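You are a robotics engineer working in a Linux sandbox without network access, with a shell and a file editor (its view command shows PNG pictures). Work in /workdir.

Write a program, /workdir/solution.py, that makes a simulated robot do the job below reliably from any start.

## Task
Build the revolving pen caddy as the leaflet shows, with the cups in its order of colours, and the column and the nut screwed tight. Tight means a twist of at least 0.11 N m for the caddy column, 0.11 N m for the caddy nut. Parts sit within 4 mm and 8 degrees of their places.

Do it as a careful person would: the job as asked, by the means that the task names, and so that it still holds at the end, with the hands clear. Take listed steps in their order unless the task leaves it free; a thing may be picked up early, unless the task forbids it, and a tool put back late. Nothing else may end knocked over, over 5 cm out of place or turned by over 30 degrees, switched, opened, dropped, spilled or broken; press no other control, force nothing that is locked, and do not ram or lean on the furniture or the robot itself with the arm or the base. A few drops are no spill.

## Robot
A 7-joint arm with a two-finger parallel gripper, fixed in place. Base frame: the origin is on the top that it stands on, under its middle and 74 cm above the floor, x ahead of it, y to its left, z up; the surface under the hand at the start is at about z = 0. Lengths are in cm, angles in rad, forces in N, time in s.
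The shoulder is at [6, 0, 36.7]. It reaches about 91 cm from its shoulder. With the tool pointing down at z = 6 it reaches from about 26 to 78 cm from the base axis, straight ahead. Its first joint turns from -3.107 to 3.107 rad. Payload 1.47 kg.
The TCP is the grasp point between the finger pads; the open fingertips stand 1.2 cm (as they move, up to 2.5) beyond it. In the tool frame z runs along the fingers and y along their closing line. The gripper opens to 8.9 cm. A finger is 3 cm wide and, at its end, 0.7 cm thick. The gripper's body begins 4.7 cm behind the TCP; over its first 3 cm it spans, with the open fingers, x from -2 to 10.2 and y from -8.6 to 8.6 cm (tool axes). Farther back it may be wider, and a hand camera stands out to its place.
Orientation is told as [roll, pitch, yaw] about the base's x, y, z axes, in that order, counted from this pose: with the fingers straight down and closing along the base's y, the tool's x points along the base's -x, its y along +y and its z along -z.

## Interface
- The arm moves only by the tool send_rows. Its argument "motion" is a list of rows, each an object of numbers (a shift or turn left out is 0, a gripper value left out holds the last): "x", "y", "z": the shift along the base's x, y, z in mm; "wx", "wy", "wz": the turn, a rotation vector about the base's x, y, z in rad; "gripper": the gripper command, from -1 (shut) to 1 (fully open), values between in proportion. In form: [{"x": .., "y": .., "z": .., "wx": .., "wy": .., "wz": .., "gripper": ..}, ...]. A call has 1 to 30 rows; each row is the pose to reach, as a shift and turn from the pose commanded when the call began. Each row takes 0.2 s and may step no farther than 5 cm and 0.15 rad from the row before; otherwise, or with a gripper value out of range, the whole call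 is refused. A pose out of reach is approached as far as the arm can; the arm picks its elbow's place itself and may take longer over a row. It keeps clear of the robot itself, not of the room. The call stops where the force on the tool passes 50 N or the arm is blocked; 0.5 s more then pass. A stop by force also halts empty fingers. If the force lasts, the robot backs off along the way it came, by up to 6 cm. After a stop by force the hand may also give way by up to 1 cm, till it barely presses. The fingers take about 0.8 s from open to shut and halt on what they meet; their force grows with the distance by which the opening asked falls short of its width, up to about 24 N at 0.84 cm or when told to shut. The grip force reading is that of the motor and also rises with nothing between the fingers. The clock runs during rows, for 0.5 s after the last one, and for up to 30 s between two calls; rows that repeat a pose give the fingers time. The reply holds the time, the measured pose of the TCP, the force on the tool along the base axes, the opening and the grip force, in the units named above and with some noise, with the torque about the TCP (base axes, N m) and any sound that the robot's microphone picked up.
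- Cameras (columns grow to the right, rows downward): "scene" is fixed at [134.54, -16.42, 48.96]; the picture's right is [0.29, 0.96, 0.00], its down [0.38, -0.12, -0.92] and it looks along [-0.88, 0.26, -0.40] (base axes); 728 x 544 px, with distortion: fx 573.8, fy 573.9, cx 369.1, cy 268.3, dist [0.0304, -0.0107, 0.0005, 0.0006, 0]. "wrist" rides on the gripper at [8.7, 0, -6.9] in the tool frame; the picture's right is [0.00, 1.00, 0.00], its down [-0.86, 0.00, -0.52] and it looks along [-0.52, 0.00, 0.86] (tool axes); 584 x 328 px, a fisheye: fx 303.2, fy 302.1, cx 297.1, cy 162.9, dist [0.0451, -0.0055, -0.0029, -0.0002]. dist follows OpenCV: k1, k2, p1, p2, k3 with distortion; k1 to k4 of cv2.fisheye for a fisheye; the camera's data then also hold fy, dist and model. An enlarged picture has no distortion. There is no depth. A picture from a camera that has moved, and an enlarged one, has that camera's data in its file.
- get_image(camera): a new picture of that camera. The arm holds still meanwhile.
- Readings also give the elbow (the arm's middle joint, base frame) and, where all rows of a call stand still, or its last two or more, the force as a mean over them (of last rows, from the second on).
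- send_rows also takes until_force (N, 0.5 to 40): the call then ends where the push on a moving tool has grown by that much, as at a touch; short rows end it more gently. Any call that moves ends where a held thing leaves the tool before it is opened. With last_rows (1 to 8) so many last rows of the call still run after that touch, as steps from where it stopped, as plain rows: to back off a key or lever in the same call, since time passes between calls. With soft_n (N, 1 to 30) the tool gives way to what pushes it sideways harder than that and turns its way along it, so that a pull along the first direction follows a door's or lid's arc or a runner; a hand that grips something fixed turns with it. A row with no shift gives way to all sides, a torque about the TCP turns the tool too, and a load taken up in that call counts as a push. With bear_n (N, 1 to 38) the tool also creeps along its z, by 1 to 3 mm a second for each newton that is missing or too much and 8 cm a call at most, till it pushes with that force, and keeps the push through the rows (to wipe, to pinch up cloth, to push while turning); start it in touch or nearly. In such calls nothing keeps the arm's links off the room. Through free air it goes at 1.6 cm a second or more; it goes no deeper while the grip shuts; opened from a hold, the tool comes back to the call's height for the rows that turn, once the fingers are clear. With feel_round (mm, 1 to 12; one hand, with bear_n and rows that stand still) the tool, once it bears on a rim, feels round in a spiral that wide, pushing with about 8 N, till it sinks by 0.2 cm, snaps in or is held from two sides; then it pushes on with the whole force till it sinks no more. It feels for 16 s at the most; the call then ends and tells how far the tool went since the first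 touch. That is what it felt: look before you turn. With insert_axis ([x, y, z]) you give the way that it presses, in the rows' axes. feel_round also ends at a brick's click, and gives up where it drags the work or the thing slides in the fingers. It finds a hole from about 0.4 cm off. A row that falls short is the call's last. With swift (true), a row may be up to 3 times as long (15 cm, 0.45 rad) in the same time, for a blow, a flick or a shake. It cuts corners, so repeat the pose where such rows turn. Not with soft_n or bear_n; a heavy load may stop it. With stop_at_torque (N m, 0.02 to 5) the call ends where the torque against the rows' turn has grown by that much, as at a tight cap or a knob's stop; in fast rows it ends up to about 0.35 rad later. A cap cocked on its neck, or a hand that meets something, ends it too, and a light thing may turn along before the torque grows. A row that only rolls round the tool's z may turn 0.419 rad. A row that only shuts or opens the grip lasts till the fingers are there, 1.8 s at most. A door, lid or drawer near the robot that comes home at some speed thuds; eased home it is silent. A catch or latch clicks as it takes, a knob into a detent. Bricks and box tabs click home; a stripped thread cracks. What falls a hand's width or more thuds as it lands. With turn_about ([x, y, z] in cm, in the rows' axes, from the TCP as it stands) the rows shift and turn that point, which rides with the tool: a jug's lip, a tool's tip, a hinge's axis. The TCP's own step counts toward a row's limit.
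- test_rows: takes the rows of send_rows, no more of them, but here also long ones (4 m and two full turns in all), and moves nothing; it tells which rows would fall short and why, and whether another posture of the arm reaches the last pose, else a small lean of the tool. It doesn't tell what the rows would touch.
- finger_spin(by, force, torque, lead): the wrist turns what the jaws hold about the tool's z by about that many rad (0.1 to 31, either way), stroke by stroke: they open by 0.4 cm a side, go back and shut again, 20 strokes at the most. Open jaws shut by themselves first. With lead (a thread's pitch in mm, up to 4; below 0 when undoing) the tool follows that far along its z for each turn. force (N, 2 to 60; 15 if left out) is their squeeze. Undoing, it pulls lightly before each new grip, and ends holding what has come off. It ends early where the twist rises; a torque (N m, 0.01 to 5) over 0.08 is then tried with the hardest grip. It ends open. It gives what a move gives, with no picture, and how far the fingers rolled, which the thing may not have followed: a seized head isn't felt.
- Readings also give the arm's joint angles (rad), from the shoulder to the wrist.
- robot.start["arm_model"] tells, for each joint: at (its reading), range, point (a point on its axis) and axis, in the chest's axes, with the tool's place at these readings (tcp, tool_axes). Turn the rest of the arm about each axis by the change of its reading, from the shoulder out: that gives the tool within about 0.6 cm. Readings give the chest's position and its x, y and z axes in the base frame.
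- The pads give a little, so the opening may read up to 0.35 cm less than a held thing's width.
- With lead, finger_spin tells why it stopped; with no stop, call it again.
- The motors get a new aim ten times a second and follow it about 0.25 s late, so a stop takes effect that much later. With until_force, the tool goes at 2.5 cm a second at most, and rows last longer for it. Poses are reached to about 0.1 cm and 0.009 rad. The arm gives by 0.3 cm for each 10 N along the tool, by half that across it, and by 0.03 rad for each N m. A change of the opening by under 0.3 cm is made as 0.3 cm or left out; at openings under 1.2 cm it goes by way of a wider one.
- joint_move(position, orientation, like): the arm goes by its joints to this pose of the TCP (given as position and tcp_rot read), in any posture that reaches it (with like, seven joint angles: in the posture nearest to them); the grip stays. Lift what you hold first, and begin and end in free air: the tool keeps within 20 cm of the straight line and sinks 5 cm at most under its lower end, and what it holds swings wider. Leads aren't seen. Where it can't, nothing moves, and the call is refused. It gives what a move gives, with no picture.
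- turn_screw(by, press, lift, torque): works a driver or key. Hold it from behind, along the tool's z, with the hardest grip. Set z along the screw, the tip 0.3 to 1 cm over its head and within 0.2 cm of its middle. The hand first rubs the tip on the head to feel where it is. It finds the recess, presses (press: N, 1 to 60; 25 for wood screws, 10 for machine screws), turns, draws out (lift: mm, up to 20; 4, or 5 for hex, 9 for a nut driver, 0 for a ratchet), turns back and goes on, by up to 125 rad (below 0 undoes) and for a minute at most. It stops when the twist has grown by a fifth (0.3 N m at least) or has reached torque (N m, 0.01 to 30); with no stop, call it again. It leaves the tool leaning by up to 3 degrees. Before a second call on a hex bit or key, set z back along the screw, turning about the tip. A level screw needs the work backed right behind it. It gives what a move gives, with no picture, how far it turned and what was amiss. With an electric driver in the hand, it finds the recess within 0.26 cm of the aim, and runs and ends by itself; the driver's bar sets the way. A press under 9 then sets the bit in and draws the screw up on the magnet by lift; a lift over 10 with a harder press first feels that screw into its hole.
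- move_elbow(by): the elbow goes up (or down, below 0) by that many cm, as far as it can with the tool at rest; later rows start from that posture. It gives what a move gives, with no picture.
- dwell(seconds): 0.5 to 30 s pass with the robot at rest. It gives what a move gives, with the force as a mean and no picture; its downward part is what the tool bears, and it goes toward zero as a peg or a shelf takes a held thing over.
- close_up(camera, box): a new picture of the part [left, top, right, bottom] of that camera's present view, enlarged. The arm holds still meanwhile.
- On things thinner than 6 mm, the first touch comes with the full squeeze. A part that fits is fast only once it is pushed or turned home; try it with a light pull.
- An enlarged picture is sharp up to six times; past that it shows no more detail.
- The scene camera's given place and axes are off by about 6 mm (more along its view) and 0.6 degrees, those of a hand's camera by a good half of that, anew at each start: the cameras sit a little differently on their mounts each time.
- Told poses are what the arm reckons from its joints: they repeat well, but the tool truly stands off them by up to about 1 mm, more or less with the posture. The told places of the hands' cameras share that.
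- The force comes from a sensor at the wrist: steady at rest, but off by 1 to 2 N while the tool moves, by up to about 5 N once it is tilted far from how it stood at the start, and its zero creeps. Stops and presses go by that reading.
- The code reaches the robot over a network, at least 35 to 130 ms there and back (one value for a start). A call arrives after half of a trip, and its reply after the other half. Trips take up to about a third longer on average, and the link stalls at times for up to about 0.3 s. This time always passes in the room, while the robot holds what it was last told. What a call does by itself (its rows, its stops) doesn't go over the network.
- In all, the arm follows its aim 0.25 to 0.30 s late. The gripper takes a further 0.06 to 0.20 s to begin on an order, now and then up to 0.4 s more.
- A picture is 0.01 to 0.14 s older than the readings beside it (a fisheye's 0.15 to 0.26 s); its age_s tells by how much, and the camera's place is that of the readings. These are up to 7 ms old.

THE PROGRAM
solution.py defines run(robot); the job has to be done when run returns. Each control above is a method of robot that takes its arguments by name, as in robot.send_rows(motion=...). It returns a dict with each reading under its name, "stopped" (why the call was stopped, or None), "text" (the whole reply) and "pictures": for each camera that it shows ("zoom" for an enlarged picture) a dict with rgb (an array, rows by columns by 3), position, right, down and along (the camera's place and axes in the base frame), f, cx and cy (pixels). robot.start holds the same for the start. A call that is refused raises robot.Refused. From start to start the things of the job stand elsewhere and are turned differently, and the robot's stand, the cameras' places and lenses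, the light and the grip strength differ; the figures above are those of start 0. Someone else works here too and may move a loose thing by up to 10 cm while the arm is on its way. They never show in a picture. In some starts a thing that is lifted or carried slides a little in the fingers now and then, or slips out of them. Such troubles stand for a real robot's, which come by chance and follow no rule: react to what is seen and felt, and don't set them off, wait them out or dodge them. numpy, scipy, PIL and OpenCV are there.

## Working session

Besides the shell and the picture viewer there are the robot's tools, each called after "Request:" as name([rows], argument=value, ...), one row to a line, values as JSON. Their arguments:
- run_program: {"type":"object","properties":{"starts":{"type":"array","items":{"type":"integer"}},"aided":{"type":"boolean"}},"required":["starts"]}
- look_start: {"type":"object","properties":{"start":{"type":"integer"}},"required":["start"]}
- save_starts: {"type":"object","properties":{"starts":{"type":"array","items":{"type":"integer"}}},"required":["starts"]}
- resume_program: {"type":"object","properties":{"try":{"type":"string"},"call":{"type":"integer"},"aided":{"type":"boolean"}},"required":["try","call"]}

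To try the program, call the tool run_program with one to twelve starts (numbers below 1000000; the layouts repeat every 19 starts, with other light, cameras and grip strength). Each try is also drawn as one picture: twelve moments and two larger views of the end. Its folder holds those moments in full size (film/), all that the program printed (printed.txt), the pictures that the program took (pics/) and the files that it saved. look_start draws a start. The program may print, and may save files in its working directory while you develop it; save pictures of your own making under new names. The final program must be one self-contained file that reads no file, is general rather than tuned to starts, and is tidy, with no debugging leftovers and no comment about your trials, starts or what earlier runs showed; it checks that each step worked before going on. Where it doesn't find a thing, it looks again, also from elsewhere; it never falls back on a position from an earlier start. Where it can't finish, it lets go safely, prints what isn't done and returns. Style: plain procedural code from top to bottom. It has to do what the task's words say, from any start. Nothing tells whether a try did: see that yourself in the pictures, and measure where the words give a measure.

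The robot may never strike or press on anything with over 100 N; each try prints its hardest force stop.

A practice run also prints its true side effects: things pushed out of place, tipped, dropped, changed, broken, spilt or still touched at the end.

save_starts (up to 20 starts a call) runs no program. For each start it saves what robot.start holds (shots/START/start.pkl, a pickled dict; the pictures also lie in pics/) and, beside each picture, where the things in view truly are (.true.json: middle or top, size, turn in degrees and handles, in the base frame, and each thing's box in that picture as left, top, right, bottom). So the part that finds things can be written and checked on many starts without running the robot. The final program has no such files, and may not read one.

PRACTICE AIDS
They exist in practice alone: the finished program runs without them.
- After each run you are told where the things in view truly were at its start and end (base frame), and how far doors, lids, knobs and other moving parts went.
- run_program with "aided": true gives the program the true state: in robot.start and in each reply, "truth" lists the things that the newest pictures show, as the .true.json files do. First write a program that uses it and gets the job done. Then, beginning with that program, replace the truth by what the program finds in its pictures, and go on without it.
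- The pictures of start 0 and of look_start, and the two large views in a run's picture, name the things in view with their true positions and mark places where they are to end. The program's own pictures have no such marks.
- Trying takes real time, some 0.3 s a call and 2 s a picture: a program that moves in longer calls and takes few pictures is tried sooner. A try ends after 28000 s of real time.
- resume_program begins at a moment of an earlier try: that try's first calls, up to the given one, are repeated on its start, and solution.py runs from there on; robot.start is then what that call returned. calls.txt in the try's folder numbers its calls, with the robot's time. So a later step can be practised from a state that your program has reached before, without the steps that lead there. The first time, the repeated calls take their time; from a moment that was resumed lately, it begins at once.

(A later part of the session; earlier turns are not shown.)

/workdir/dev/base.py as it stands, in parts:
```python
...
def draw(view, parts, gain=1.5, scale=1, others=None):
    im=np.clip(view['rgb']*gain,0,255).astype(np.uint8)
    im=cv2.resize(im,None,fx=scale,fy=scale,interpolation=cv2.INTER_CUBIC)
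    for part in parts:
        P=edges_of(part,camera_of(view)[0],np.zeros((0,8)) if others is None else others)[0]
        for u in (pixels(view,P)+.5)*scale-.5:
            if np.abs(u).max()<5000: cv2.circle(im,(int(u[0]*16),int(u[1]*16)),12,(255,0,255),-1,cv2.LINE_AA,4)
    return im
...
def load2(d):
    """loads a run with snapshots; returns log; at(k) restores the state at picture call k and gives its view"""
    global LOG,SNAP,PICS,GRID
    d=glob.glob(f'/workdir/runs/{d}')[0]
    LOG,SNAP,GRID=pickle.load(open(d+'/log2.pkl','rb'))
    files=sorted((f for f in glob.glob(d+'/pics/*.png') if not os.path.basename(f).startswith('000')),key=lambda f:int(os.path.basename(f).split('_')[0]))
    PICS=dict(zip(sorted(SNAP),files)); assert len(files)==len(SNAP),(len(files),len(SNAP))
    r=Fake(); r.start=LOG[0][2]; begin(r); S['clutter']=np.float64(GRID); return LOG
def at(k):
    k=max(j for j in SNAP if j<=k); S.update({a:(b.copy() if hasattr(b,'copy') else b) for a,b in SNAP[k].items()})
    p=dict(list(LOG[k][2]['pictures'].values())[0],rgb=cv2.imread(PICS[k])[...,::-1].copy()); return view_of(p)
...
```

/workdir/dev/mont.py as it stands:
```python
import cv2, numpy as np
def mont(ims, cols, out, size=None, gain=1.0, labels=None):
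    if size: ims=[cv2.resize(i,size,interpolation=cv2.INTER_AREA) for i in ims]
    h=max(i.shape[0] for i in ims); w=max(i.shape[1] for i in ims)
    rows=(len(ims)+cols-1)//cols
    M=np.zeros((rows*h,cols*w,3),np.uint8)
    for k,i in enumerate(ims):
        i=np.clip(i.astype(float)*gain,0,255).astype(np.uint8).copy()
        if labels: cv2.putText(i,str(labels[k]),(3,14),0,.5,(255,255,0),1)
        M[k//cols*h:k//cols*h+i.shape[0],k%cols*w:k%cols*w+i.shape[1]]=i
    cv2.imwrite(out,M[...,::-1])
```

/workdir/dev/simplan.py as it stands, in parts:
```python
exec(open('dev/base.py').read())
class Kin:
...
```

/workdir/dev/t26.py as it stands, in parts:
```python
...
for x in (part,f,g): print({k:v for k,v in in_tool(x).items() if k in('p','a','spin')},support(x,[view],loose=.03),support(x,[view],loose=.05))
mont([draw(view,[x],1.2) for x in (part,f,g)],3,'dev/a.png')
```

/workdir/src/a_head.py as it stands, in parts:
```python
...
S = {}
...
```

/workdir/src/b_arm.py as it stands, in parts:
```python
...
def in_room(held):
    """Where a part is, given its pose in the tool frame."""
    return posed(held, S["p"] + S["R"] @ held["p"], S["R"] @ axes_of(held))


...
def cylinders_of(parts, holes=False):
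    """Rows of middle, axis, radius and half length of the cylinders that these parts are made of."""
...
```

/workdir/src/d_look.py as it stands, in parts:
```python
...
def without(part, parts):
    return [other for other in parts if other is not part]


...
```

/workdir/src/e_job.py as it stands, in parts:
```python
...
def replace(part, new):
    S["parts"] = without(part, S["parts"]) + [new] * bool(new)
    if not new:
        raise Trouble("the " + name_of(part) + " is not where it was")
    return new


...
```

Request:
run_program(starts=[19,20,21,22,24,25,28,32,33,36], aided=true)

```text
start 19: the program ran to its end; ended at 405 s after 249 calls; force stops 0; side effects: none; picture: runs/011_start19/film.png
truly, at the start (base frame, cm): bearing ring middle [49.8, 1.1, 1.5], turned 2.0 degrees; large deck middle [26.5, 14.5, 2.5], turned 0.0 degrees; brass collar middle [25.8, 0.1, 1.4], turned -91.0 degrees; small deck middle [36.5, -1.5, 2.1], turned 0.0 degrees; red pen cup middle [70.6, 17.0, 4.9], turned -125.0 degrees; yellow pen cup middle [52.9, -5.8, 4.9], turned -32.0 degrees; green pen cup middle [82.7, -3.7, 4.9], turned 72.0 degrees; blue pen cup middle [79.0, 20.5, 4.9], turned 0.0 degrees; orange pen cup middle [79.8, 4.4, 4.9], turned -138.0 degrees; clip pot middle [62.5, 14.3, 2.4], turned 128.0 degrees; clip pot middle [40.5, 10.0, 2.4], turned -87.0 degrees; clip pot middle [64.2, -9.6, 1.9], turned 150.0 degrees; clip pot middle [65.3, 2.5, 2.4], turned 139.0 degrees; caddy column middle [70.0, 3.5, 6.8], turned 0.0 degrees; caddy nut middle [57.7, 3.5, 2.4], turned -131.0 degrees; caddy foot middle [50.0, 13.5, 5.0], turned 0.0 degrees
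truly, at the end (base frame, cm): bearing ring middle [49.6, 13.3, 3.1], turned 8.0 degrees; large deck middle [26.5, 14.5, 2.5], turned 0.0 degrees; brass collar middle [25.8, 0.1, 1.4], turned -91.0 degrees; small deck middle [36.5, -1.5, 2.1], turned 0.0 degrees; red pen cup middle [70.6, 17.0, 4.9], turned -125.0 degrees; yellow pen cup middle [52.9, -5.8, 4.9], turned -32.0 degrees; green pen cup middle [82.7, -3.7, 4.9], turned 72.0 degrees; blue pen cup middle [79.0, 20.5, 4.9], turned 0.0 degrees; orange pen cup middle [79.8, 4.4, 4.9], turned -138.0 degrees; clip pot middle [62.5, 14.3, 2.4], turned 128.0 degrees; clip pot middle [44.8, -0.2, 2.4], turned -107.0 degrees; clip pot middle [64.2, -9.7, 1.9], turned 149.0 degrees; clip pot middle [65.3, 2.5, 2.4], turned 139.0 degrees; caddy column middle [70.0, 3.5, 6.8], turned 0.0 degrees; caddy nut middle [59.6, -1.9, 2.8], turned -66.0 degrees; yellow school t-shirt middle [16.9, 40.4, 3.2], its own corners (two of the hem, then the upper outer ends) [[15.4, 48.9, 0.2], [17.3, 41.2, 0.1], [7.1, 35.6, 0.1], [24.3, 46.1, 0.1]], the middle of its top edge [14.1, 31.4, 0.2], 20% lying open
Trying again: the fingers missed the pot
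Trying again: the ring does not sit in its place
Trying again: the ring is not to be found
Trying again: the ring is not to be found
Trying again: the ring is not to be found
RuntimeError('dev limit')
done 1 calls 250 cpu 57

start 20: the program ran to its end; ended at 1272 s after 617 calls; force stops 0; side effects: none; picture: runs/011_start20/film.png
truly, at the start (base frame, cm): bearing ring middle [52.1, -14.4, 1.5], turned -99.0 degrees; large deck middle [30.5, -13.5, 2.5], turned 90.0 degrees; brass collar middle [52.5, -22.8, 1.4], turned 37.0 degrees; small deck middle [46.5, -3.5, 2.1], turned 90.0 degrees; red pen cup middle [33.0, 39.0, 4.9], turned 90.0 degrees; yellow pen cup middle [40.4, 23.9, 4.9], turned -89.0 degrees; green pen cup middle [43.9, 50.0, 2.4], turned -2.0 degrees; blue pen cup middle [24.5, 39.0, 4.9], turned 90.0 degrees; orange pen cup middle [34.7, 31.9, 4.9], turned 147.0 degrees; clip pot middle [51.4, 33.9, 2.4], turned -98.0 degrees; clip pot middle [45.4, 5.5, 2.4], turned 8.0 degrees; clip pot middle [31.8, 46.2, 1.5], turned -109.0 degrees; clip pot middle [25.8, 19.7, 2.4], turned 111.0 degrees; caddy column middle [41.5, 30.0, 6.8], turned 90.0 degrees; caddy nut middle [26.8, 26.6, 2.4], turned 159.0 degrees; leaflet middle [4.9, 44.0, 13.3], turned 81.0 degrees
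truly, at the end (base frame, cm): large deck middle [31.3, 10.0, 5.3], turned 109.0 degrees; brass collar middle [31.3, 10.0, 7.4], turned 85.0 degrees; small deck middle [31.3, 10.0, 16.7], turned 157.0 degrees; red pen cup middle [25.0, 11.9, 8.3], turned 21.0 degrees; yellow pen cup middle [27.4, 4.7, 8.3], turned 161.0 degrees; green pen cup middle [35.3, 4.7, 8.3], turned -38.0 degrees; blue pen cup middle [37.6, 12.1, 8.3], turned 48.0 degrees; orange pen cup middle [31.3, 16.6, 8.3], turned 163.0 degrees; clip pot middle [32.8, 13.4, 17.6], turned -169.0 degrees; clip pot middle [34.8, 8.6, 17.6], turned 89.0 degrees; clip pot middle [29.8, 6.6, 17.6], turned -156.0 degrees; clip pot middle [27.9, 11.5, 17.6], turned 131.0 degrees; caddy column middle [31.3, 10.0, 13.5], turned 74.0 degrees; caddy nut middle [31.3, 10.0, 19.8], turned -139.0 degrees; caddy foot middle [31.3, 10.0, 5.0], turned 89.0 degrees; caddy kit board middle [36.5, 10.0, 1.5], turned 90.0 degrees
Trying again: there is no clear way there
Trying again: there is no clear way there
Trying again: there is no clear way there
Trying again: the pot is not in the fingers
Trying again: there is no way to set the pot down
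RuntimeError('dev limit')
done 15 calls 618 cpu 137

start 21: the program ran to its end; ended at 1367 s after 668 calls; force stops 0; side effects: none; picture: runs/011_start21/film.png
truly, at the start (base frame, cm): bearing ring middle [38.7, -14.5, 1.5], turned 98.0 degrees; large deck middle [25.5, -13.5, 2.5], turned 90.0 degrees; brass collar middle [48.8, -23.9, 1.0], turned -86.0 degrees; small deck middle [41.5, -3.5, 2.1], turned 90.0 degrees; red pen cup middle [43.9, 39.3, 4.9], turned -63.0 degrees; yellow pen cup middle [17.3, 31.4, 4.9], turned 16.0 degrees; green pen cup middle [27.8, 39.3, 4.9], turned 169.0 degrees; blue pen cup middle [19.5, 39.0, 4.9], turned 90.0 degrees; orange pen cup middle [26.8, 30.9, 4.9], turned -173.0 degrees; clip pot middle [38.7, 23.7, 2.4], turned -121.0 degrees; clip pot middle [49.5, 21.7, 1.9], turned -95.0 degrees; clip pot middle [29.9, 22.2, 2.4], turned 108.0 degrees; clip pot middle [42.8, 32.6, 2.4], turned 150.0 degrees; caddy column middle [36.5, 30.0, 6.8], turned 90.0 degrees; caddy nut middle [21.9, 23.9, 2.4], turned 124.0 degrees; caddy foot middle [26.5, 10.0, 5.0], turned 90.0 degrees
truly, at the end (base frame, cm): large deck middle [26.2, 9.5, 5.3], turned -165.0 degrees; brass collar middle [26.2, 9.4, 7.4], turned 92.0 degrees; small deck middle [26.1, 9.4, 16.7], turned 157.0 degrees; red pen cup middle [23.8, 3.3, 8.3], turned 10.0 degrees; yellow pen cup middle [31.3, 5.2, 8.3], turned -112.0 degrees; green pen cup middle [31.8, 13.0, 8.3], turned 101.0 degrees; blue pen cup middle [24.5, 15.9, 8.3], turned 69.0 degrees; orange pen cup middle [19.6, 9.8, 8.3], turned 154.0 degrees; clip pot middle [27.6, 12.9, 17.6], turned -129.0 degrees; clip pot middle [25.2, 31.8, 2.4], turned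 -111.0 degrees; clip pot middle [29.5, 8.0, 17.6], turned 179.0 degrees; clip pot middle [24.7, 5.9, 17.6], turned -155.0 degrees; caddy column middle [26.1, 9.4, 13.5], turned 74.0 degrees; caddy nut middle [26.1, 9.4, 19.8], turned 174.0 degrees; caddy foot middle [26.1, 9.4, 5.0], turned 90.0 degrees; caddy kit board middle [31.5, 10.0, 1.5], turned 90.0 degrees
Trying again: there is no clear way there
Trying again: there is no clear way there
Trying again: the pot does not sit in its place
Trying again: something is in the way of the pot
Trying again: something is in the way of the pot
RuntimeError('dev limit')
done 14 calls 669 cpu 181

start 22: the program ran to its end; ended at 1004 s after 515 calls; force stops 0; side effects: none; picture: runs/011_start22/film.png
truly, at the start (base frame, cm): bearing ring middle [33.3, -0.2, 1.5], turned -105.0 degrees; large deck middle [35.5, -13.5, 2.5], turned 90.0 degrees; brass collar middle [55.7, -12.5, 1.4], turned 139.0 degrees; small deck middle [51.5, -3.5, 2.1], turned 90.0 degrees; red pen cup middle [40.0, 22.1, 4.9], turned 13.0 degrees; yellow pen cup middle [52.6, 6.5, 4.9], turned 102.0 degrees; green pen cup middle [46.5, 50.3, 2.4], turned 173.0 degrees; blue pen cup middle [29.5, 39.0, 4.9], turned 90.0 degrees; orange pen cup middle [48.8, 13.9, 4.9], turned 34.0 degrees; clip pot middle [46.3, 22.3, 2.4], turned 0.0 degrees; clip pot middle [56.9, 16.4, 2.4], turned -87.0 degrees; clip pot middle [38.5, 34.6, 2.4], turned 50.0 degrees; clip pot middle [39.2, 0.5, 2.4], turned -91.0 degrees; caddy column middle [46.5, 30.0, 6.8], turned 90.0 degrees; caddy nut middle [33.1, 25.3, 2.4], turned 65.0 degrees; leaflet middle [7.0, 36.5, 13.3], turned 105.0 degrees
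truly, at the end (base frame, cm): large deck middle [36.5, 10.0, 5.3], turned 116.0 degrees; brass collar middle [36.5, 10.0, 7.4], turned 170.0 degrees; small deck middle [36.6, 10.0, 16.7], turned 60.0 degrees; red pen cup middle [29.9, 11.2, 8.3], turned 78.0 degrees; yellow pen cup middle [33.4, 4.2, 8.3], turned 38.0 degrees; green pen cup middle [41.1, 5.4, 8.3], turned 124.0 degrees; blue pen cup middle [42.4, 13.0, 8.3], turned 55.0 degrees; orange pen cup middle [35.5, 16.6, 8.3], turned 24.0 degrees; clip pot middle [46.3, 22.3, 2.4], turned 0.0 degrees; clip pot middle [56.9, 16.4, 2.4], turned -87.0 degrees; clip pot middle [38.5, 34.6, 2.4], turned 50.0 degrees; caddy column middle [36.5, 10.0, 13.5], turned 80.0 degrees; caddy nut middle [48.7, 31.8, 4.8], turned -14.0 degrees; caddy kit board middle [41.5, 10.0, 1.5], turned 90.0 degrees; caddy foot middle [36.5, 10.0, 5.0], turned 90.0 degrees; leaflet middle [7.0, 36.5, 13.3], turned 105.0 degrees
Trying again: there is no way to grip the orange cup
Trying again: the fingers missed the nut
Trying again: there is no clear way there
Trying again: there is no clear way there
Trying again: something is in the way of the nut
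RuntimeError('dev limit')
done 11 calls 516 cpu 154

start 24: the program ran to its end; ended at 1082 s after 537 calls; force stops 0; side effects: none; picture: runs/011_start24/film.png
truly, at the start (base frame, cm): bearing ring middle [51.6, 24.6, 1.2], turned 40.0 degrees; large deck middle [34.6, 8.5, 2.5], turned 135.0 degrees; brass collar middle [23.5, 16.3, 1.4], turned 7.0 degrees; small deck middle [38.9, 26.9, 2.1], turned 135.0 degrees; red pen cup middle [16.9, 43.1, 4.9], turned 66.0 degrees; yellow pen cup middle [6.5, 43.8, 4.9], turned 14.0 degrees; green pen cup middle [1.3, 50.6, 4.9], turned 2.0 degrees; blue pen cup middle [-6.7, 41.4, 4.9], turned 135.0 degrees; orange pen cup middle [8.7, 31.2, 4.9], turned -64.0 degrees; clip pot middle [13.9, 60.3, 2.4], turned -41.0 degrees; clip pot middle [34.3, 43.0, 1.9], turned 69.0 degrees; clip pot middle [33.1, 34.1, 2.4], turned 35.0 degrees; clip pot middle [24.7, 38.3, 2.4], turned 134.0 degrees; caddy column middle [11.7, 47.0, 6.8], turned 135.0 degrees; caddy nut middle [16.3, 52.8, 2.4], turned -161.0 degrees; caddy foot middle [18.7, 25.8, 5.0], turned 135.0 degrees
truly, at the end (base frame, cm): large deck middle [20.3, 28.6, 5.3], turned 141.0 degrees; brass collar middle [20.3, 28.6, 7.4], turned 18.0 degrees; small deck middle [20.4, 28.6, 16.7], turned -175.0 degrees; red pen cup middle [16.8, 34.1, 8.3], turned 70.0 degrees; yellow pen cup middle [14.0, 26.9, 8.3], turned -21.0 degrees; green pen cup middle [20.1, 22.0, 8.3], turned 13.0 degrees; blue pen cup middle [26.5, 26.2, 8.3], turned 73.0 degrees; orange pen cup middle [24.5, 33.8, 8.3], turned -104.0 degrees; clip pot middle [24.1, 28.8, 17.6], turned -150.0 degrees; clip pot middle [16.6, 28.3, 17.6], turned 45.0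 degrees; clip pot middle [20.2, 32.3, 17.6], turned 101.0 degrees; clip pot middle [20.7, 24.9, 17.6], turned 25.0 degrees; caddy column middle [20.4, 28.7, 13.5], turned 106.0 degrees; caddy nut middle [20.4, 28.7, 19.8], turned -27.0 degrees; caddy foot middle [20.4, 28.7, 5.0], turned 127.0 degrees; caddy kit board middle [22.3, 29.3, 1.5], turned 135.0 degrees
Trying again: the pot won't go down
The caddy is built.
done 16 calls 538 cpu 81

start 25: the program ran to its end; ended at 1051 s after 480 calls; force stops 0; side effects: none; picture: runs/011_start25/film.png
truly, at the start (base frame, cm): bearing ring middle [74.5, 20.7, 1.5], turned 22.0 degrees; large deck middle [73.5, 5.5, 2.5], turned -180.0 degrees; brass collar middle [80.1, 27.9, 1.4], turned -70.0 degrees; small deck middle [63.9, 25.1, 2.1], turned 86.0 degrees; red pen cup middle [37.4, 22.8, 4.9], turned 16.0 degrees; yellow pen cup middle [30.0, -0.5, 4.9], turned -180.0 degrees; green pen cup middle [26.6, 27.2, 4.9], turned -83.0 degrees; blue pen cup middle [21.0, -0.5, 4.9], turned -180.0 degrees; orange pen cup middle [19.0, 5.7, 4.9], turned 177.0 degrees; clip pot middle [60.3, 0.5, 2.4], turned -164.0 degrees; clip pot middle [19.8, 21.9, 2.4], turned 101.0 degrees; clip pot middle [53.1, 17.9, 2.4], turned -139.0 degrees; clip pot middle [37.5, 12.9, 2.4], turned 120.0 degrees; caddy column middle [30.0, 16.5, 6.8], turned -180.0 degrees; caddy nut middle [38.7, 2.1, 2.4], turned -56.0 degrees; caddy kit board middle [50.0, 11.5, 1.5], turned -180.0 degrees
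truly, at the end (base frame, cm): large deck middle [50.1, 6.5, 5.3], turned 170.0 degrees; brass collar middle [50.1, 6.5, 7.4], turned 161.0 degrees; small deck middle [50.1, 6.5, 16.7], turned 57.0 degrees; red pen cup middle [44.1, 9.6, 8.3], turned -68.0 degrees; yellow pen cup middle [45.3, 1.9, 8.3], turned -132.0 degrees; green pen cup middle [53.0, 0.5, 8.3], turned -136.0 degrees; blue pen cup middle [56.5, 7.4, 8.3], turned 139.0 degrees; orange pen cup middle [51.1, 13.0, 8.3], turned -122.0 degrees; clip pot middle [52.1, 9.6, 17.6], turned 142.0 degrees; clip pot middle [53.3, 4.5, 17.6], turned 34.0 degrees; clip pot middle [47.0, 8.5, 17.6], turned -60.0 degrees; clip pot middle [48.1, 3.4, 17.6], turned 157.0 degrees; caddy column middle [50.0, 6.5, 13.5], turned 159.0 degrees; caddy nut middle [50.0, 6.5, 19.8], turned 80.0 degrees; caddy kit board middle [50.0, 11.5, 1.5], turned -180.0 degrees; leaflet middle [24.9, -24.5, 13.3], turned 177.0 degrees
Trying again: the fingers missed the pot
The caddy is built.
done 16 calls 481 cpu 80

start 28: the program ran to its end; ended at 1152 s after 562 calls; force stops 0; side effects: none; picture: runs/011_start28/film.png
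truly, at the start (base frame, cm): bearing ring middle [55.5, -49.8, 1.5], turned 135.0 degrees; large deck middle [41.7, -62.2, 2.5], turned 135.0 degrees; brass collar middle [66.3, -53.6, 1.0], turned -155.0 degrees; small deck middle [46.0, -43.8, 2.1], turned 135.0 degrees; red pen cup middle [24.0, -19.2, 4.9], turned 136.0 degrees; yellow pen cup middle [34.9, -37.7, 4.9], turned 116.0 degrees; green pen cup middle [8.3, -16.9, 4.9], turned -107.0 degrees; blue pen cup middle [0.4, -29.3, 4.9], turned 135.0 degrees; orange pen cup middle [17.3, -34.5, 4.9], turned 40.0 degrees; clip pot middle [43.7, -28.3, 1.6], turned 140.0 degrees; clip pot middle [10.9, -26.9, 2.4], turned 54.0 degrees; clip pot middle [32.8, -51.3, 2.4], turned -145.0 degrees; clip pot middle [24.3, -8.8, 1.6], turned 139.0 degrees; caddy column middle [18.7, -23.7, 6.8], turned 135.0 degrees; caddy nut middle [-3.1, -22.6, 1.5], turned 138.0 degrees; leaflet middle [-14.0, -50.0, 13.3], turned 151.0 degrees
truly, at the end (base frame, cm): large deck middle [25.8, -44.9, 5.3], turned -119.0 degrees; brass collar middle [25.9, -44.9, 7.4], turned 76.0 degrees; small deck middle [25.8, -44.9, 16.7], turned 154.0 degrees; red pen cup middle [21.0, -49.4, 8.3], turned 46.0 degrees; yellow pen cup middle [28.6, -50.9, 8.3], turned 36.0 degrees; green pen cup middle [32.4, -44.0, 8.3], turned -20.0 degrees; blue pen cup middle [27.0, -38.3, 8.3], turned 175.0 degrees; orange pen cup middle [20.0, -41.6, 8.3], turned 31.0 degrees; clip pot middle [22.6, -43.3, 17.6], turned 95.0 degrees; clip pot middle [24.2, -48.3, 17.6], turned -10.0 degrees; clip pot middle [29.2, -46.6, 17.6], turned -95.0 degrees; clip pot middle [27.4, -41.6, 17.6], turned -84.0 degrees; caddy column middle [25.8, -44.9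, 13.5], turned 137.0 degrees; caddy nut middle [25.8, -44.9, 19.8], turned 152.0 degrees; caddy foot middle [25.8, -44.9, 5.0], turned 135.0 degrees; caddy kit board middle [29.4, -41.4, 1.5], turned 135.0 degrees
Trying again: the collar found nothing to rest on
Trying again: there is no clear way there
The caddy is built.
done 16 calls 563 cpu 110

start 32: the program ran to its end; ended at 942 s after 477 calls; force stops 0; side effects: none; picture: runs/011_start32/film.png
truly, at the start (base frame, cm): bearing ring middle [44.0, -14.5, 1.5], turned 90.0 degrees; large deck middle [25.5, -13.5, 2.5], turned 90.0 degrees; brass collar middle [43.7, -22.1, 1.4], turned 130.0 degrees; small deck middle [41.5, -3.5, 2.1], turned 90.0 degrees; red pen cup middle [27.3, 50.6, 2.4], turned 177.0 degrees; yellow pen cup middle [22.1, 30.1, 4.9], turned 111.0 degrees; green pen cup middle [35.8, 41.9, 4.9], turned -177.0 degrees; blue pen cup middle [19.5, 39.0, 4.9], turned 90.0 degrees; orange pen cup middle [43.2, 28.1, 4.9], turned 48.0 degrees; clip pot middle [26.2, 19.0, 2.4], turned 91.0 degrees; clip pot middle [49.8, 12.9, 1.9], turned 107.0 degrees; clip pot middle [36.2, 21.6, 2.4], turned -24.0 degrees; clip pot middle [51.0, 42.7, 1.6], turned -95.0 degrees; caddy column middle [36.5, 30.0, 6.8], turned 90.0 degrees; caddy nut middle [39.1, 14.9, 2.4], turned 96.0 degrees; caddy kit board middle [31.5, 10.0, 1.5], turned 90.0 degrees
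truly, at the end (base frame, cm): large deck middle [26.5, 10.0, 5.3], turned 119.0 degrees; brass collar middle [26.5, 10.0, 7.4], turned -173.0 degrees; small deck middle [41.5, -3.5, 2.1], turned 90.0 degrees; red pen cup middle [27.3, 50.6, 2.4], turned 177.0 degrees; yellow pen cup middle [23.6, 4.0, 8.3], turned -13.0 degrees; green pen cup middle [31.3, 5.5, 8.3], turned 111.0 degrees; blue pen cup middle [32.3, 13.3, 8.3], turned 40.0 degrees; orange pen cup middle [43.2, 28.1, 4.9], turned 48.0 degrees; clip pot middle [28.1, 36.3, 2.4], turned 111.0 degrees; clip pot middle [49.8, 13.0, 1.9], turned 107.0 degrees; clip pot middle [36.2, 21.6, 2.4], turned -24.0 degrees; clip pot middle [51.0, 42.7, 1.6], turned -95.0 degrees; caddy column middle [26.5, 10.0, 13.5], turned 71.0 degrees; caddy nut middle [38.7, 14.9, 2.4], turned 179.0 degrees; leaflet middle [-1.2, 59.0, 13.3], turned 93.0 degrees; caddy foot middle [26.5, 10.0, 5.0], turned 89.0 degrees
Trying again: the fingers missed the green cup
Trying again: the red cup could not be measured
Trying again: the red cup could not be measured
Trying again: the red cup could not be measured
Trying again: the red cup could not be measured
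RuntimeError('dev limit')
done 8 calls 478 cpu 198

start 33: the program ran to its end; ended at 1211 s after 530 calls; force stops 0; side effects: none; picture: runs/011_start33/film.png
truly, at the start (base frame, cm): bearing ring middle [62.8, -52.2, 1.5], turned 140.0 degrees; large deck middle [41.7, -62.2, 2.5], turned 135.0 degrees; brass collar middle [52.1, -51.1, 1.4], turned -121.0 degrees; small deck middle [46.0, -43.8, 2.1], turned 135.0 degrees; red pen cup middle [29.4, -22.0, 4.9], turned -137.0 degrees; yellow pen cup middle [13.0, -31.2, 4.9], turned -121.0 degrees; green pen cup middle [33.0, -36.6, 4.9], turned -28.0 degrees; blue pen cup middle [0.4, -29.3, 4.9], turned 135.0 degrees; orange pen cup middle [22.5, -32.1, 4.9], turned 157.0 degrees; clip pot middle [40.0, -34.3, 2.4], turned 135.0 degrees; clip pot middle [37.0, -23.2, 1.9], turned 97.0 degrees; clip pot middle [19.5, -17.8, 2.4], turned -166.0 degrees; clip pot middle [8.1, -37.7, 2.4], turned 30.0 degrees; caddy column middle [18.7, -23.7, 6.8], turned 135.0 degrees; caddy nut middle [13.9, -22.8, 2.4], turned -132.0 degrees; caddy kit board middle [29.4, -41.4, 1.5], turned 135.0 degrees
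truly, at the end (base frame, cm): large deck middle [25.8, -44.9, 5.3], turned 21.0 degrees; small deck middle [25.8, -45.0, 16.7], turned 162.0 degrees; red pen cup middle [32.4, -44.5, 8.3], turned 143.0 degrees; yellow pen cup middle [27.4, -38.5, 8.3], turned -175.0 degrees; green pen cup middle [20.2, -41.4, 8.3], turned 23.0 degrees; blue pen cup middle [20.6, -49.1, 8.3], turned 156.0 degrees; orange pen cup middle [28.1, -51.1, 8.3], turned 152.0 degrees; clip pot middle [29.4, -46.1, 17.6], turned 171.0 degrees; clip pot middle [36.9, -23.3, 1.5], turned 98.0 degrees; clip pot middle [19.5, -17.8, 2.4], turned -166.0 degrees; clip pot middle [8.1, -37.7, 2.4], turned 29.0 degrees; caddy column middle [25.8, -44.9, 13.5], turned 144.0 degrees; caddy nut middle [25.8, -44.9, 19.8], turned -66.0 degrees; caddy foot middle [25.8, -44.9, 5.0], turned 135.0 degrees; caddy kit board middle [29.4, -41.4, 1.5], turned 135.0 degrees; leaflet middle [-14.6, -47.7, 13.3], turned 144.0 degrees
Trying again: the fingers missed the nut
Trying again: there is no clear way there
Trying again: there is no clear way there
Trying again: there is no clear way there
Trying again: the pot is not in the fingers
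RuntimeError('dev limit')
done 13 calls 531 cpu 190

start 36: the program ran to its end; ended at 472 s after 208 calls; force stops 0; side effects: none; picture: runs/011_start36/film.png
truly, at the start (base frame, cm): bearing ring middle [75.4, 18.9, 1.2], turned 5.0 degrees; large deck middle [73.5, -4.5, 2.5], turned 180.0 degrees; brass collar middle [76.0, 10.7, 1.4], turned 38.0 degrees; small deck middle [61.5, 14.8, 2.1], turned -48.0 degrees; red pen cup middle [18.4, 0.9, 4.9], turned 63.0 degrees; yellow pen cup middle [38.8, -3.3, 4.9], turned -29.0 degrees; green pen cup middle [27.4, 15.2, 4.9], turned 172.0 degrees; blue pen cup middle [21.0, -10.5, 4.9], turned 180.0 degrees; orange pen cup middle [25.6, -4.1, 4.9], turned -180.0 degrees; clip pot middle [34.0, 17.7, 2.4], turned 79.0 degrees; clip pot middle [45.8, 14.0, 2.4], turned 180.0 degrees; clip pot middle [40.6, 17.6, 2.4], turned 48.0 degrees; clip pot middle [40.0, 6.8, 2.4], turned 22.0 degrees; caddy column middle [30.0, 6.5, 6.8], turned 180.0 degrees; caddy nut middle [20.3, 12.9, 2.4], turned -60.0 degrees
truly, at the end (base frame, cm): large deck middle [50.0, -3.5, 5.3], turned -128.0 degrees; brass collar middle [50.1, -3.5, 7.4], turned 20.0 degrees; small deck middle [61.5, 14.8, 2.1], turned -48.0 degrees; red pen cup middle [18.4, 0.9, 4.9], turned 63.0 degrees; yellow pen cup middle [31.9, -11.6, 4.9], turned -48.0 degrees; green pen cup middle [27.4, 15.2, 4.9], turned 172.0 degrees; blue pen cup middle [17.2, -7.8, 3.3], turned -108.0 degrees; orange pen cup middle [25.6, -4.1, 4.9], turned -180.0 degrees; clip pot middle [34.0, 17.7, 2.4], turned 79.0 degrees; clip pot middle [45.8, 14.0, 2.4], turned 180.0 degrees; clip pot middle [40.6, 17.6, 2.4], turned 48.0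 degrees; clip pot middle [40.0, 6.8, 2.4], turned 22.0 degrees; caddy column middle [50.0, -3.5, 13.5], turned 160.0 degrees; caddy nut middle [20.3, 12.7, 2.4], turned -91.0 degrees; caddy kit board middle [50.0, 1.5, 1.5], turned 180.0 degrees
Trying again: the blue cup is not in the fingers
Trying again: there is no way to grip the blue cup
Trying again: there is no way to grip the blue cup
Trying again: there is no way to grip the blue cup
Trying again: there is no way to grip the blue cup
RuntimeError('dev limit')
done 5 calls 209 cpu 81
```

```bash
cd /workdir
grep -h -E "STOP|SOUND|REFUSED" runs/011_start*/events.txt | cut -c6-150 | sed 's/[0-9.]\+/N/g' | sort | uniq -c | sort -rn | head -30; sed -n 1,70p runs/011_start25/events.txt | cut -c1-150
```

```text
     16 REFUSED joint_move it found no way there; nothing moved
     15 STOP finger_spin the twist at the wrist rose to the torque asked for
      3 STOP send_rows stopped in row N: the held thing left the tool; the commanded pose is now the measured one
      2 STOP send_rows stopped in row N: it sank and bears again, or is held from two sides; the commanded pose is now the measured one
  41 inspect collar p[80.06 27.93 -0.01] t0 -> collar p[80.04 27.95  1.03] t1
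  41 survey 15 missing []
  45 measure pot p[53.05 18.    0.91] t0 moved [0.1  0.07 0.02]
  49 grip pot step None w 3.12 tilt 0.26 held [-0.09  0.    3.66] [ 0. -0. -1.]
  54 measure_held [-0.13 -0.01  3.65] [ 0.  0. -1.] 0.77
  56 lower pot 0.05 [ 0.  -0.1  0.3]
  63 measure pot p[60.26  0.6   0.93] t0 moved [0.   0.06 0.05]
  69 TROUBLE the fingers missed the pot
  82 refit_caddy True [50.13  6.56  0.9 ] []
  82 survey 15 missing []
  86 measure pot p[59.48  3.55  0.92] t0 moved [-0.09 -0.14  0.02]
  90 grip pot step None w 3.12 tilt 0.26 held [-0.05 -0.    3.67] [ 0.  0. -1.]
  95 measure_held [-0.1   0.    3.68] [ 0.01  0.   -1.  ] 0.87
  97 lower pot 0.05 [0.1 0.  0.7]
 104 measure ring p[74.51 20.72  0.92] t0 moved [ 0.01 -0.05  0.04]
 108 grip ring step 1 w 4.12 tilt 7.91 held [ 0.95 -0.    2.52] [-0.14  0.   -0.99]
 113 measure_held [0.92 0.04 2.48] [-0.14  0.   -0.99] 0.81
 113 refit_caddy True [50.01  6.55  0.9 ] []
 115 lower ring 0.06 [0.5 0.2 0.9]
 120 seated ring (array([-0.01, -0.01, -0.02]), 0.88)
 120 refit_caddy True [49.97  6.54  0.9 ] []
 126 inspect nut p[39.72  0.51  2.2 ] t91 -> nut p[39.38  0.41  2.45] t90
 131 measure nut p[39.38  0.43  2.45] t90 moved [-0.01  0.01 -0.  ]
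 135 grip nut step None w 3.00 tilt 47.13 held [1.08 0.   3.57] [-0.71 -0.   -0.71]
 140 measure_held [ 0.94 -0.05  3.61] [-0.7   0.   -0.72] 0.60
 142 lower nut 0.10 [-1.5 -2.   0.6]
 150 measure large deck p[73.37  5.55  0.94] t0 moved [-0.12  0.1   0.04]
 154 grip large deck step 2 w 3.12 tilt 0.00 held [ 0.   -0.    3.72] [ 0.  0. -1.]
 159 measure_held [ 0.06 -0.03  3.67] [-0. -0. -1.] 0.55
 159 refit_caddy True [49.97  6.54  0.9 ] []
 161 lower large deck 0.11 [ 0.  -0.4 -1.6]
 166 seated large deck (array([-0.  ,  0.04,  0.12]), 0.65)
 166 refit_caddy True [49.96  6.58  0.9 ] [0.17]
 170 measure collar p[80.04 27.95  1.03] t0 moved [-0.    0.01 -0.  ]
 174 grip collar step None w 2.81 tilt 25.21 held [-1.39 -0.    2.55] [ 0.42 -0.   -0.91]
 179 measure_held [-1.47  0.04  2.59] [ 0.43 -0.   -0.9 ] 0.83
 181 lower collar 0.08 [ 0.4 -0.9  0.3]
 188 measure collar p[68.53 11.62  0.92] t0 moved [-0.04 -0.02  0.03]
 192 grip collar step 3 w 2.76 tilt 0.29 held [-0.04  0.    2.65] [ 0.  0. -1.]
 197 measure_held [-0.06  0.03  2.61] [ 0.01 -0.   -1.  ] 0.86
 197 refit_caddy True [50.04  6.62  0.9 ] [0.17]
 199 lower collar 0.03 [-0.5  0.2  0.5]
 204 seated collar (array([-0.  , -0.03,  0.01]), 0.9)
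 204 refit_caddy True [50.04  6.58  0.9 ] [0.17]
 208 measure column p[30.   16.62  1.69] t2 moved [0.09 0.08 0.39]
 212 grip column step 4 w 2.20 tilt 1.61 held [-0.07  0.    8.14] [ 0. -0. -1.]
 217 measure_held [0.04 0.05 8.39] [-0.05 -0.   -1.  ] 0.57
 217 refit_caddy True [50.05  6.58  0.9 ] [0.17]
 219 lower column 0.44 [-0.3  0.1  1. ]
 223 STOP finger_spin the twist at the wrist rose to the torque asked for
 223 screw_down True [-0.03 -0.05 15.65]
 228 seated column (array([-0.05, -0.04, -0.  ]), 0.69)
 228 refit_caddy True [50.02  6.54  0.9 ] [0.17]
 232 measure blue cup p[20.97 -0.44  0.94] t0 moved [0.04 0.09 0.04]
 236 grip blue cup step 5 w 4.72 tilt 20.91 held [ 1.89 -0.    7.73] [-0.36  0.   -0.93]
 242 measure_held [ 1.83 -0.04  7.74] [-0.36  0.01 -0.93] 0.79
 242 refit_caddy True [49.94  6.56  0.9 ] [0.17]
 244 lower blue cup 0.19 [-1.1 -0.3  0.9]
 249 seated blue cup (array([-0.02,  0.03,  0.13]), 0.82)
 249 refit_caddy True [49.88  6.57  0.9 ] [0.16]
 254 measure green cup p[26.51 27.25  0.91] t0 moved [0.05 0.07 0.02]
 258 grip green cup step 6 w 4.80 tilt 0.11 held [0.   0.   8.31] [-0.  0. -1.]
 265 measure_held [-0.05 -0.03  8.29] [-0.  0. -1.] 0.77
 265 refit_caddy True [49.95  6.61  0.9 ] [0.17]
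 267 lower green cup 0.12 [0.1 0.  0.2]
 272 seated green cup (array([0.05, 0.01, 0.16]), 0.87)
 272 refit_caddy True [49.91  6.59  0.9 ] [0.18]
 276 measure yellow cup p[29.95 -0.43  0.92] t0 moved [0.   0.14 0.03]
 280 grip yellow cup step 7 w 4.76 tilt 0.29 held [0.03 0.   8.33] [-0.  0. -1.]
 285 measure_held [ 0.02 -0.01  8.3 ] [-0. -0. -1.] 0.82
```

```bash
cd /workdir; for s in 19 20 21; do echo "== $s"; grep -B3 -E "TROUBLE" runs/011_start$s/events.txt | grep -v "^--" | cut -c1-130; done
```

```text
== 19
  43 inspect pot p[63.98 -8.98  0.21] t29 -> pot p[64.14 -8.98  0.54] t21
  43 survey 15 missing []
  47 measure pot p[40.47 10.07  0.9 ] t0 moved [0.3  0.09 0.01]
  53 TROUBLE the fingers missed the pot
 106 lower ring 5.20 [-0.9  0.2 -0.6]
 108 lower ring -0.09 [-0.6 -0.3  0.5]
 113 seated ring None
 113 TROUBLE the ring does not sit in its place
 126 refit_caddy True [49.45 13.32  0.9 ] []
 151 survey 14 missing [('ring', 'blue')]
 151 TROUBLE the ring is not to be found
 202 grip nut step None w 2.87 tilt 44.53 held [1.29 0.   3.7 ] [-0.71  0.   -0.71]
 207 measure_held [ 1.2  -0.02  3.79] [-0.7   0.01 -0.71] 0.72
 209 lower nut 0.12 [-0.9 -0.5  0.7]
 212 TROUBLE the ring is not to be found
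 225 refit_caddy True [49.69 13.48  0.9 ] []
 249 survey 14 missing [('ring', 'blue')]
 249 TROUBLE the ring is not to be found
    look_again()
    ~~~~~~~~~~^^
  File "solution.py", line 1699, in look_again
    if _n[0] > _MAX_TROUBLES: raise RuntimeError('dev limit')
== 20
 351 grip nut step None w 2.97 tilt 34.65 held [-1.97  0.    3.36] [ 0.82 -0.   -0.57]
 353 REFUSED joint_move it found no way there; nothing moved
 353 travel FAILED [28.89 29.97 12.97]
 353 TROUBLE there is no clear way there
 391 grip nut step None w 2.97 tilt 45.21 held [-1.33 -0.    3.68] [ 0.71  0.   -0.71]
 393 REFUSED joint_move it found no way there; nothing moved
 393 travel FAILED [27.28 31.91 12.97]
 393 TROUBLE there is no clear way there
 430 grip nut step None w 2.97 tilt 35.18 held [-1.92  0.    3.4 ] [ 0.82 -0.   -0.58]
 432 REFUSED joint_move it found no way there; nothing moved
 432 travel FAILED [26.21 31.53 12.96]
 432 TROUBLE there is no clear way there
 566 measure pot p[49.83 19.87  0.9 ] t0 moved [ 0.12  0.05 -0.01]
 570 grip pot step 15 w 3.21 tilt 0.00 held [0.06 0.   4.08] [ 0. -0. -1.]
 571 STOP send_rows stopped in row 5: the held thing left the tool; the commanded pose is now the measured one
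 571 TROUBLE the pot is not in the fingers
 607 lower pot 0.52 [0.5 1.  0.5]
 611 measure_held [ 2.47 -0.07  2.1 ] [-0.11 -0.   -0.99] 0.57
 611 refit_caddy True [31.28 10.09  0.9 ] [0.33 1.17]
 612 TROUBLE there is no way to set the pot down
 613 TROUBLE there is no way to set the pot down
    look_again()
    ~~~~~~~~~~^^
  File "solution.py", line 1699, in look_again
    if _n[0] > _MAX_TROUBLES: raise RuntimeError('dev limit')
== 21
 310 grip nut step None w 2.96 tilt 45.54 held [ 0.99 -0.    3.69] [-0.71 -0.   -0.71]
 312 REFUSED joint_move it found no way there; nothing moved
 312 travel FAILED [25.55 33.18 12.74]
 312 TROUBLE there is no clear way there
 350 grip nut step None w 2.99 tilt 36.47 held [-1.66  0.    3.36] [ 0.82 -0.   -0.58]
 352 REFUSED joint_move it found no way there; nothing moved
 352 travel FAILED [25.62 34.59 12.72]
 352 TROUBLE there is no clear way there
 536 lower pot 0.34 [-0.2 -0.6  0.8]
 538 lower pot -0.09 [-0.1  6.3  0.5]
 543 seated pot None
 543 TROUBLE the pot does not sit in its place
 584 survey 1 missing [('pot', 'teal')]
 588 measure pot p[48.91 21.68  0.46] t23 moved [ 0.   -0.   -0.01]
 592 grip pot step 14 w 3.17 tilt 9.06 held [-1.04 -0.    3.46] [ 0.24  0.   -0.97]
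 595 TROUBLE something is in the way of the pot
 645 survey 1 missing [('pot', 'teal')]
 650 measure pot p[25.23 31.84  0.89] t0 moved [ 0.04  0.05 -0.04]
 654 grip pot step 14 w 3.12 tilt 7.91 held [1.15 0.   3.24] [-0.14  0.   -0.99]
 658 TROUBLE something is in the way of the pot
    look_again()
    ~~~~~~~~~~^^
  File "solution.py", line 1699, in look_again
    if _n[0] > _MAX_TROUBLES: raise RuntimeError('dev limit')
```

```bash
cd /workdir; sed -n '/^  4[0-9]/,/^ 126/p' runs/011_start19/events.txt | cut -c1-130; sed -n '/^ 571/,/^ 613/p' runs/011_start20/events.txt | cut -c1-130;  sed -n '/^ 52[0-9]/,/^ 595/p' runs/011_start21/events.txt | cut -c1-130
cat > dev/show.py <<'E'
# show.py run:call ... draws the state over the pictures
exec(open('dev/base.py').read())
ims=[];L=[];cur=None
for a in sys.argv[1:]:
    d,k=a.split(':'); raw=k.endswith('r'); k=int(k.rstrip('r'))
    if d!=cur: load2(d.replace('_','_start')); cur=d
    v=at(k); P=S['parts']+S['built']+([in_room(S['held'])] if S['held'] else [])
    im=np.clip(v['rgb']*1.3,0,255).astype(np.uint8)
    if not raw:
        for p in P: im=draw(dict(v,rgb=im),[p],1,others=cylinders_of(without(p,P),True))
    ims.append(cv2.resize(im,(480,480*im.shape[0]//im.shape[1]),interpolation=cv2.INTER_AREA)); L.append(a)
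mont(ims,3,'dev/a.png',labels=L)
E
python dev/show.py 011_19:104 011_19:113 011_20:604 011_20:611 011_21:534 011_21:543
```

```text
  43 inspect pot p[63.98 -8.98  0.21] t29 -> pot p[64.14 -8.98  0.54] t21
  43 survey 15 missing []
  47 measure pot p[40.47 10.07  0.9 ] t0 moved [0.3  0.09 0.01]
  53 TROUBLE the fingers missed the pot
  66 refit_caddy True [49.8  13.47  0.9 ] []
  66 survey 15 missing []
  70 measure pot p[38.79 15.42  0.91] t0 moved [0.21 0.12 0.02]
  74 grip pot step None w 3.17 tilt 0.00 held [0.02 0.   3.67] [ 0.  0. -1.]
  79 measure_held [-0.08 -0.05  3.72] [ 0.01  0.   -1.  ] 0.77
  81 lower pot -0.02 [-0.5  0.3  0.2]
  88 measure ring p[49.73  1.18  0.89] t0 moved [ 0.11  0.15 -0.  ]
  92 grip ring step 1 w 4.16 tilt 0.11 held [0.04 0.   2.5 ] [-0.  0. -1.]
  98 measure_held [-0.01 -0.05  2.52] [ 0.01  0.   -1.  ] 0.78
  98 refit_caddy True [49.92 13.58  0.9 ] []
 100 lower ring 5.19 [-1.   0.2 -0.5]
 104 measure_held [-0.03 -0.05  2.52] [ 0.01  0.   -1.  ] 0.79
 104 refit_caddy True [49.92 13.57  0.9 ] []
 106 lower ring 5.20 [-0.9  0.2 -0.6]
 108 lower ring -0.09 [-0.6 -0.3  0.5]
 113 seated ring None
 113 TROUBLE the ring does not sit in its place
 126 refit_caddy True [49.45 13.32  0.9 ] []
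 571 STOP send_rows stopped in row 5: the held thing left the tool; the commanded pose is now the measured one
 571 TROUBLE the pot is not in the fingers
 584 refit_caddy True [31.54  9.99  0.9 ] [0.33 1.17]
 584 survey 1 missing []
 588 measure pot p[49.71 19.87  0.9 ] t0 moved [-0.13  0.12  0.01]
 592 grip pot step 15 w 3.16 tilt 0.11 held [-0.06  0.    4.02] [ 0.  0. -1.]
 597 measure_held [ 0.3  -0.03  3.81] [-0.02 -0.   -1.  ] 0.61
 597 refit_caddy True [31.49 10.05  0.9 ] [0.33 1.18]
 599 lower pot 0.60 [ 2.4 -1.1  1.5]
 603 measure_held [ 0.7  -0.05  3.54] [-0.08 -0.   -1.  ] 0.55
 603 refit_caddy True [31.47 10.08  0.9 ] [0.33 1.18]
 605 lower pot 1.03 [ 0.3 -0.1  1. ]
 607 lower pot 0.52 [0.5 1.  0.5]
 611 measure_held [ 2.47 -0.07  2.1 ] [-0.11 -0.   -0.99] 0.57
 611 refit_caddy True [31.28 10.09  0.9 ] [0.33 1.17]
 612 TROUBLE there is no way to set the pot down
 613 TROUBLE there is no way to set the pot down
 523 grip pot step 14 w 3.20 tilt 8.37 held [ 1.17 -0.    3.24] [-0.14 -0.   -0.99]
 528 measure_held [1.05 0.07 3.31] [-0.14 -0.   -0.99] 0.68
 528 refit_caddy True [26.54  9.98  0.9 ] [1.83 1.1 ]
 530 lower pot 0.36 [-0.3 -0.7  1. ]
 534 measure_held [1.02 0.1  3.34] [-0.14  0.   -0.99] 0.66
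 534 refit_caddy True [26.58  9.99  0.9 ] [1.83 1.09]
 536 lower pot 0.34 [-0.2 -0.6  0.8]
 538 lower pot -0.09 [-0.1  6.3  0.5]
 543 seated pot None
 543 TROUBLE the pot does not sit in its place
 556 refit_caddy True [26.25  9.41  0.9 ] [1.83 1.18]
 569 REFUSED joint_move it found no way there; nothing moved
 569 travel FAILED [ 18.03 -25.75  36.03]
 573 REFUSED joint_move it found no way there; nothing moved
 573 travel FAILED [15.53 -8.95 36.05]
 574 REFUSED joint_move it found no way there; nothing moved
 574 travel FAILED [18.   -8.29 36.05]
 584 survey 1 missing [('pot', 'teal')]
 588 measure pot p[48.91 21.68  0.46] t23 moved [ 0.   -0.   -0.01]
 592 grip pot step 14 w 3.17 tilt 9.06 held [-1.04 -0.    3.46] [ 0.24  0.   -0.97]
 595 TROUBLE something is in the way of the pot
```

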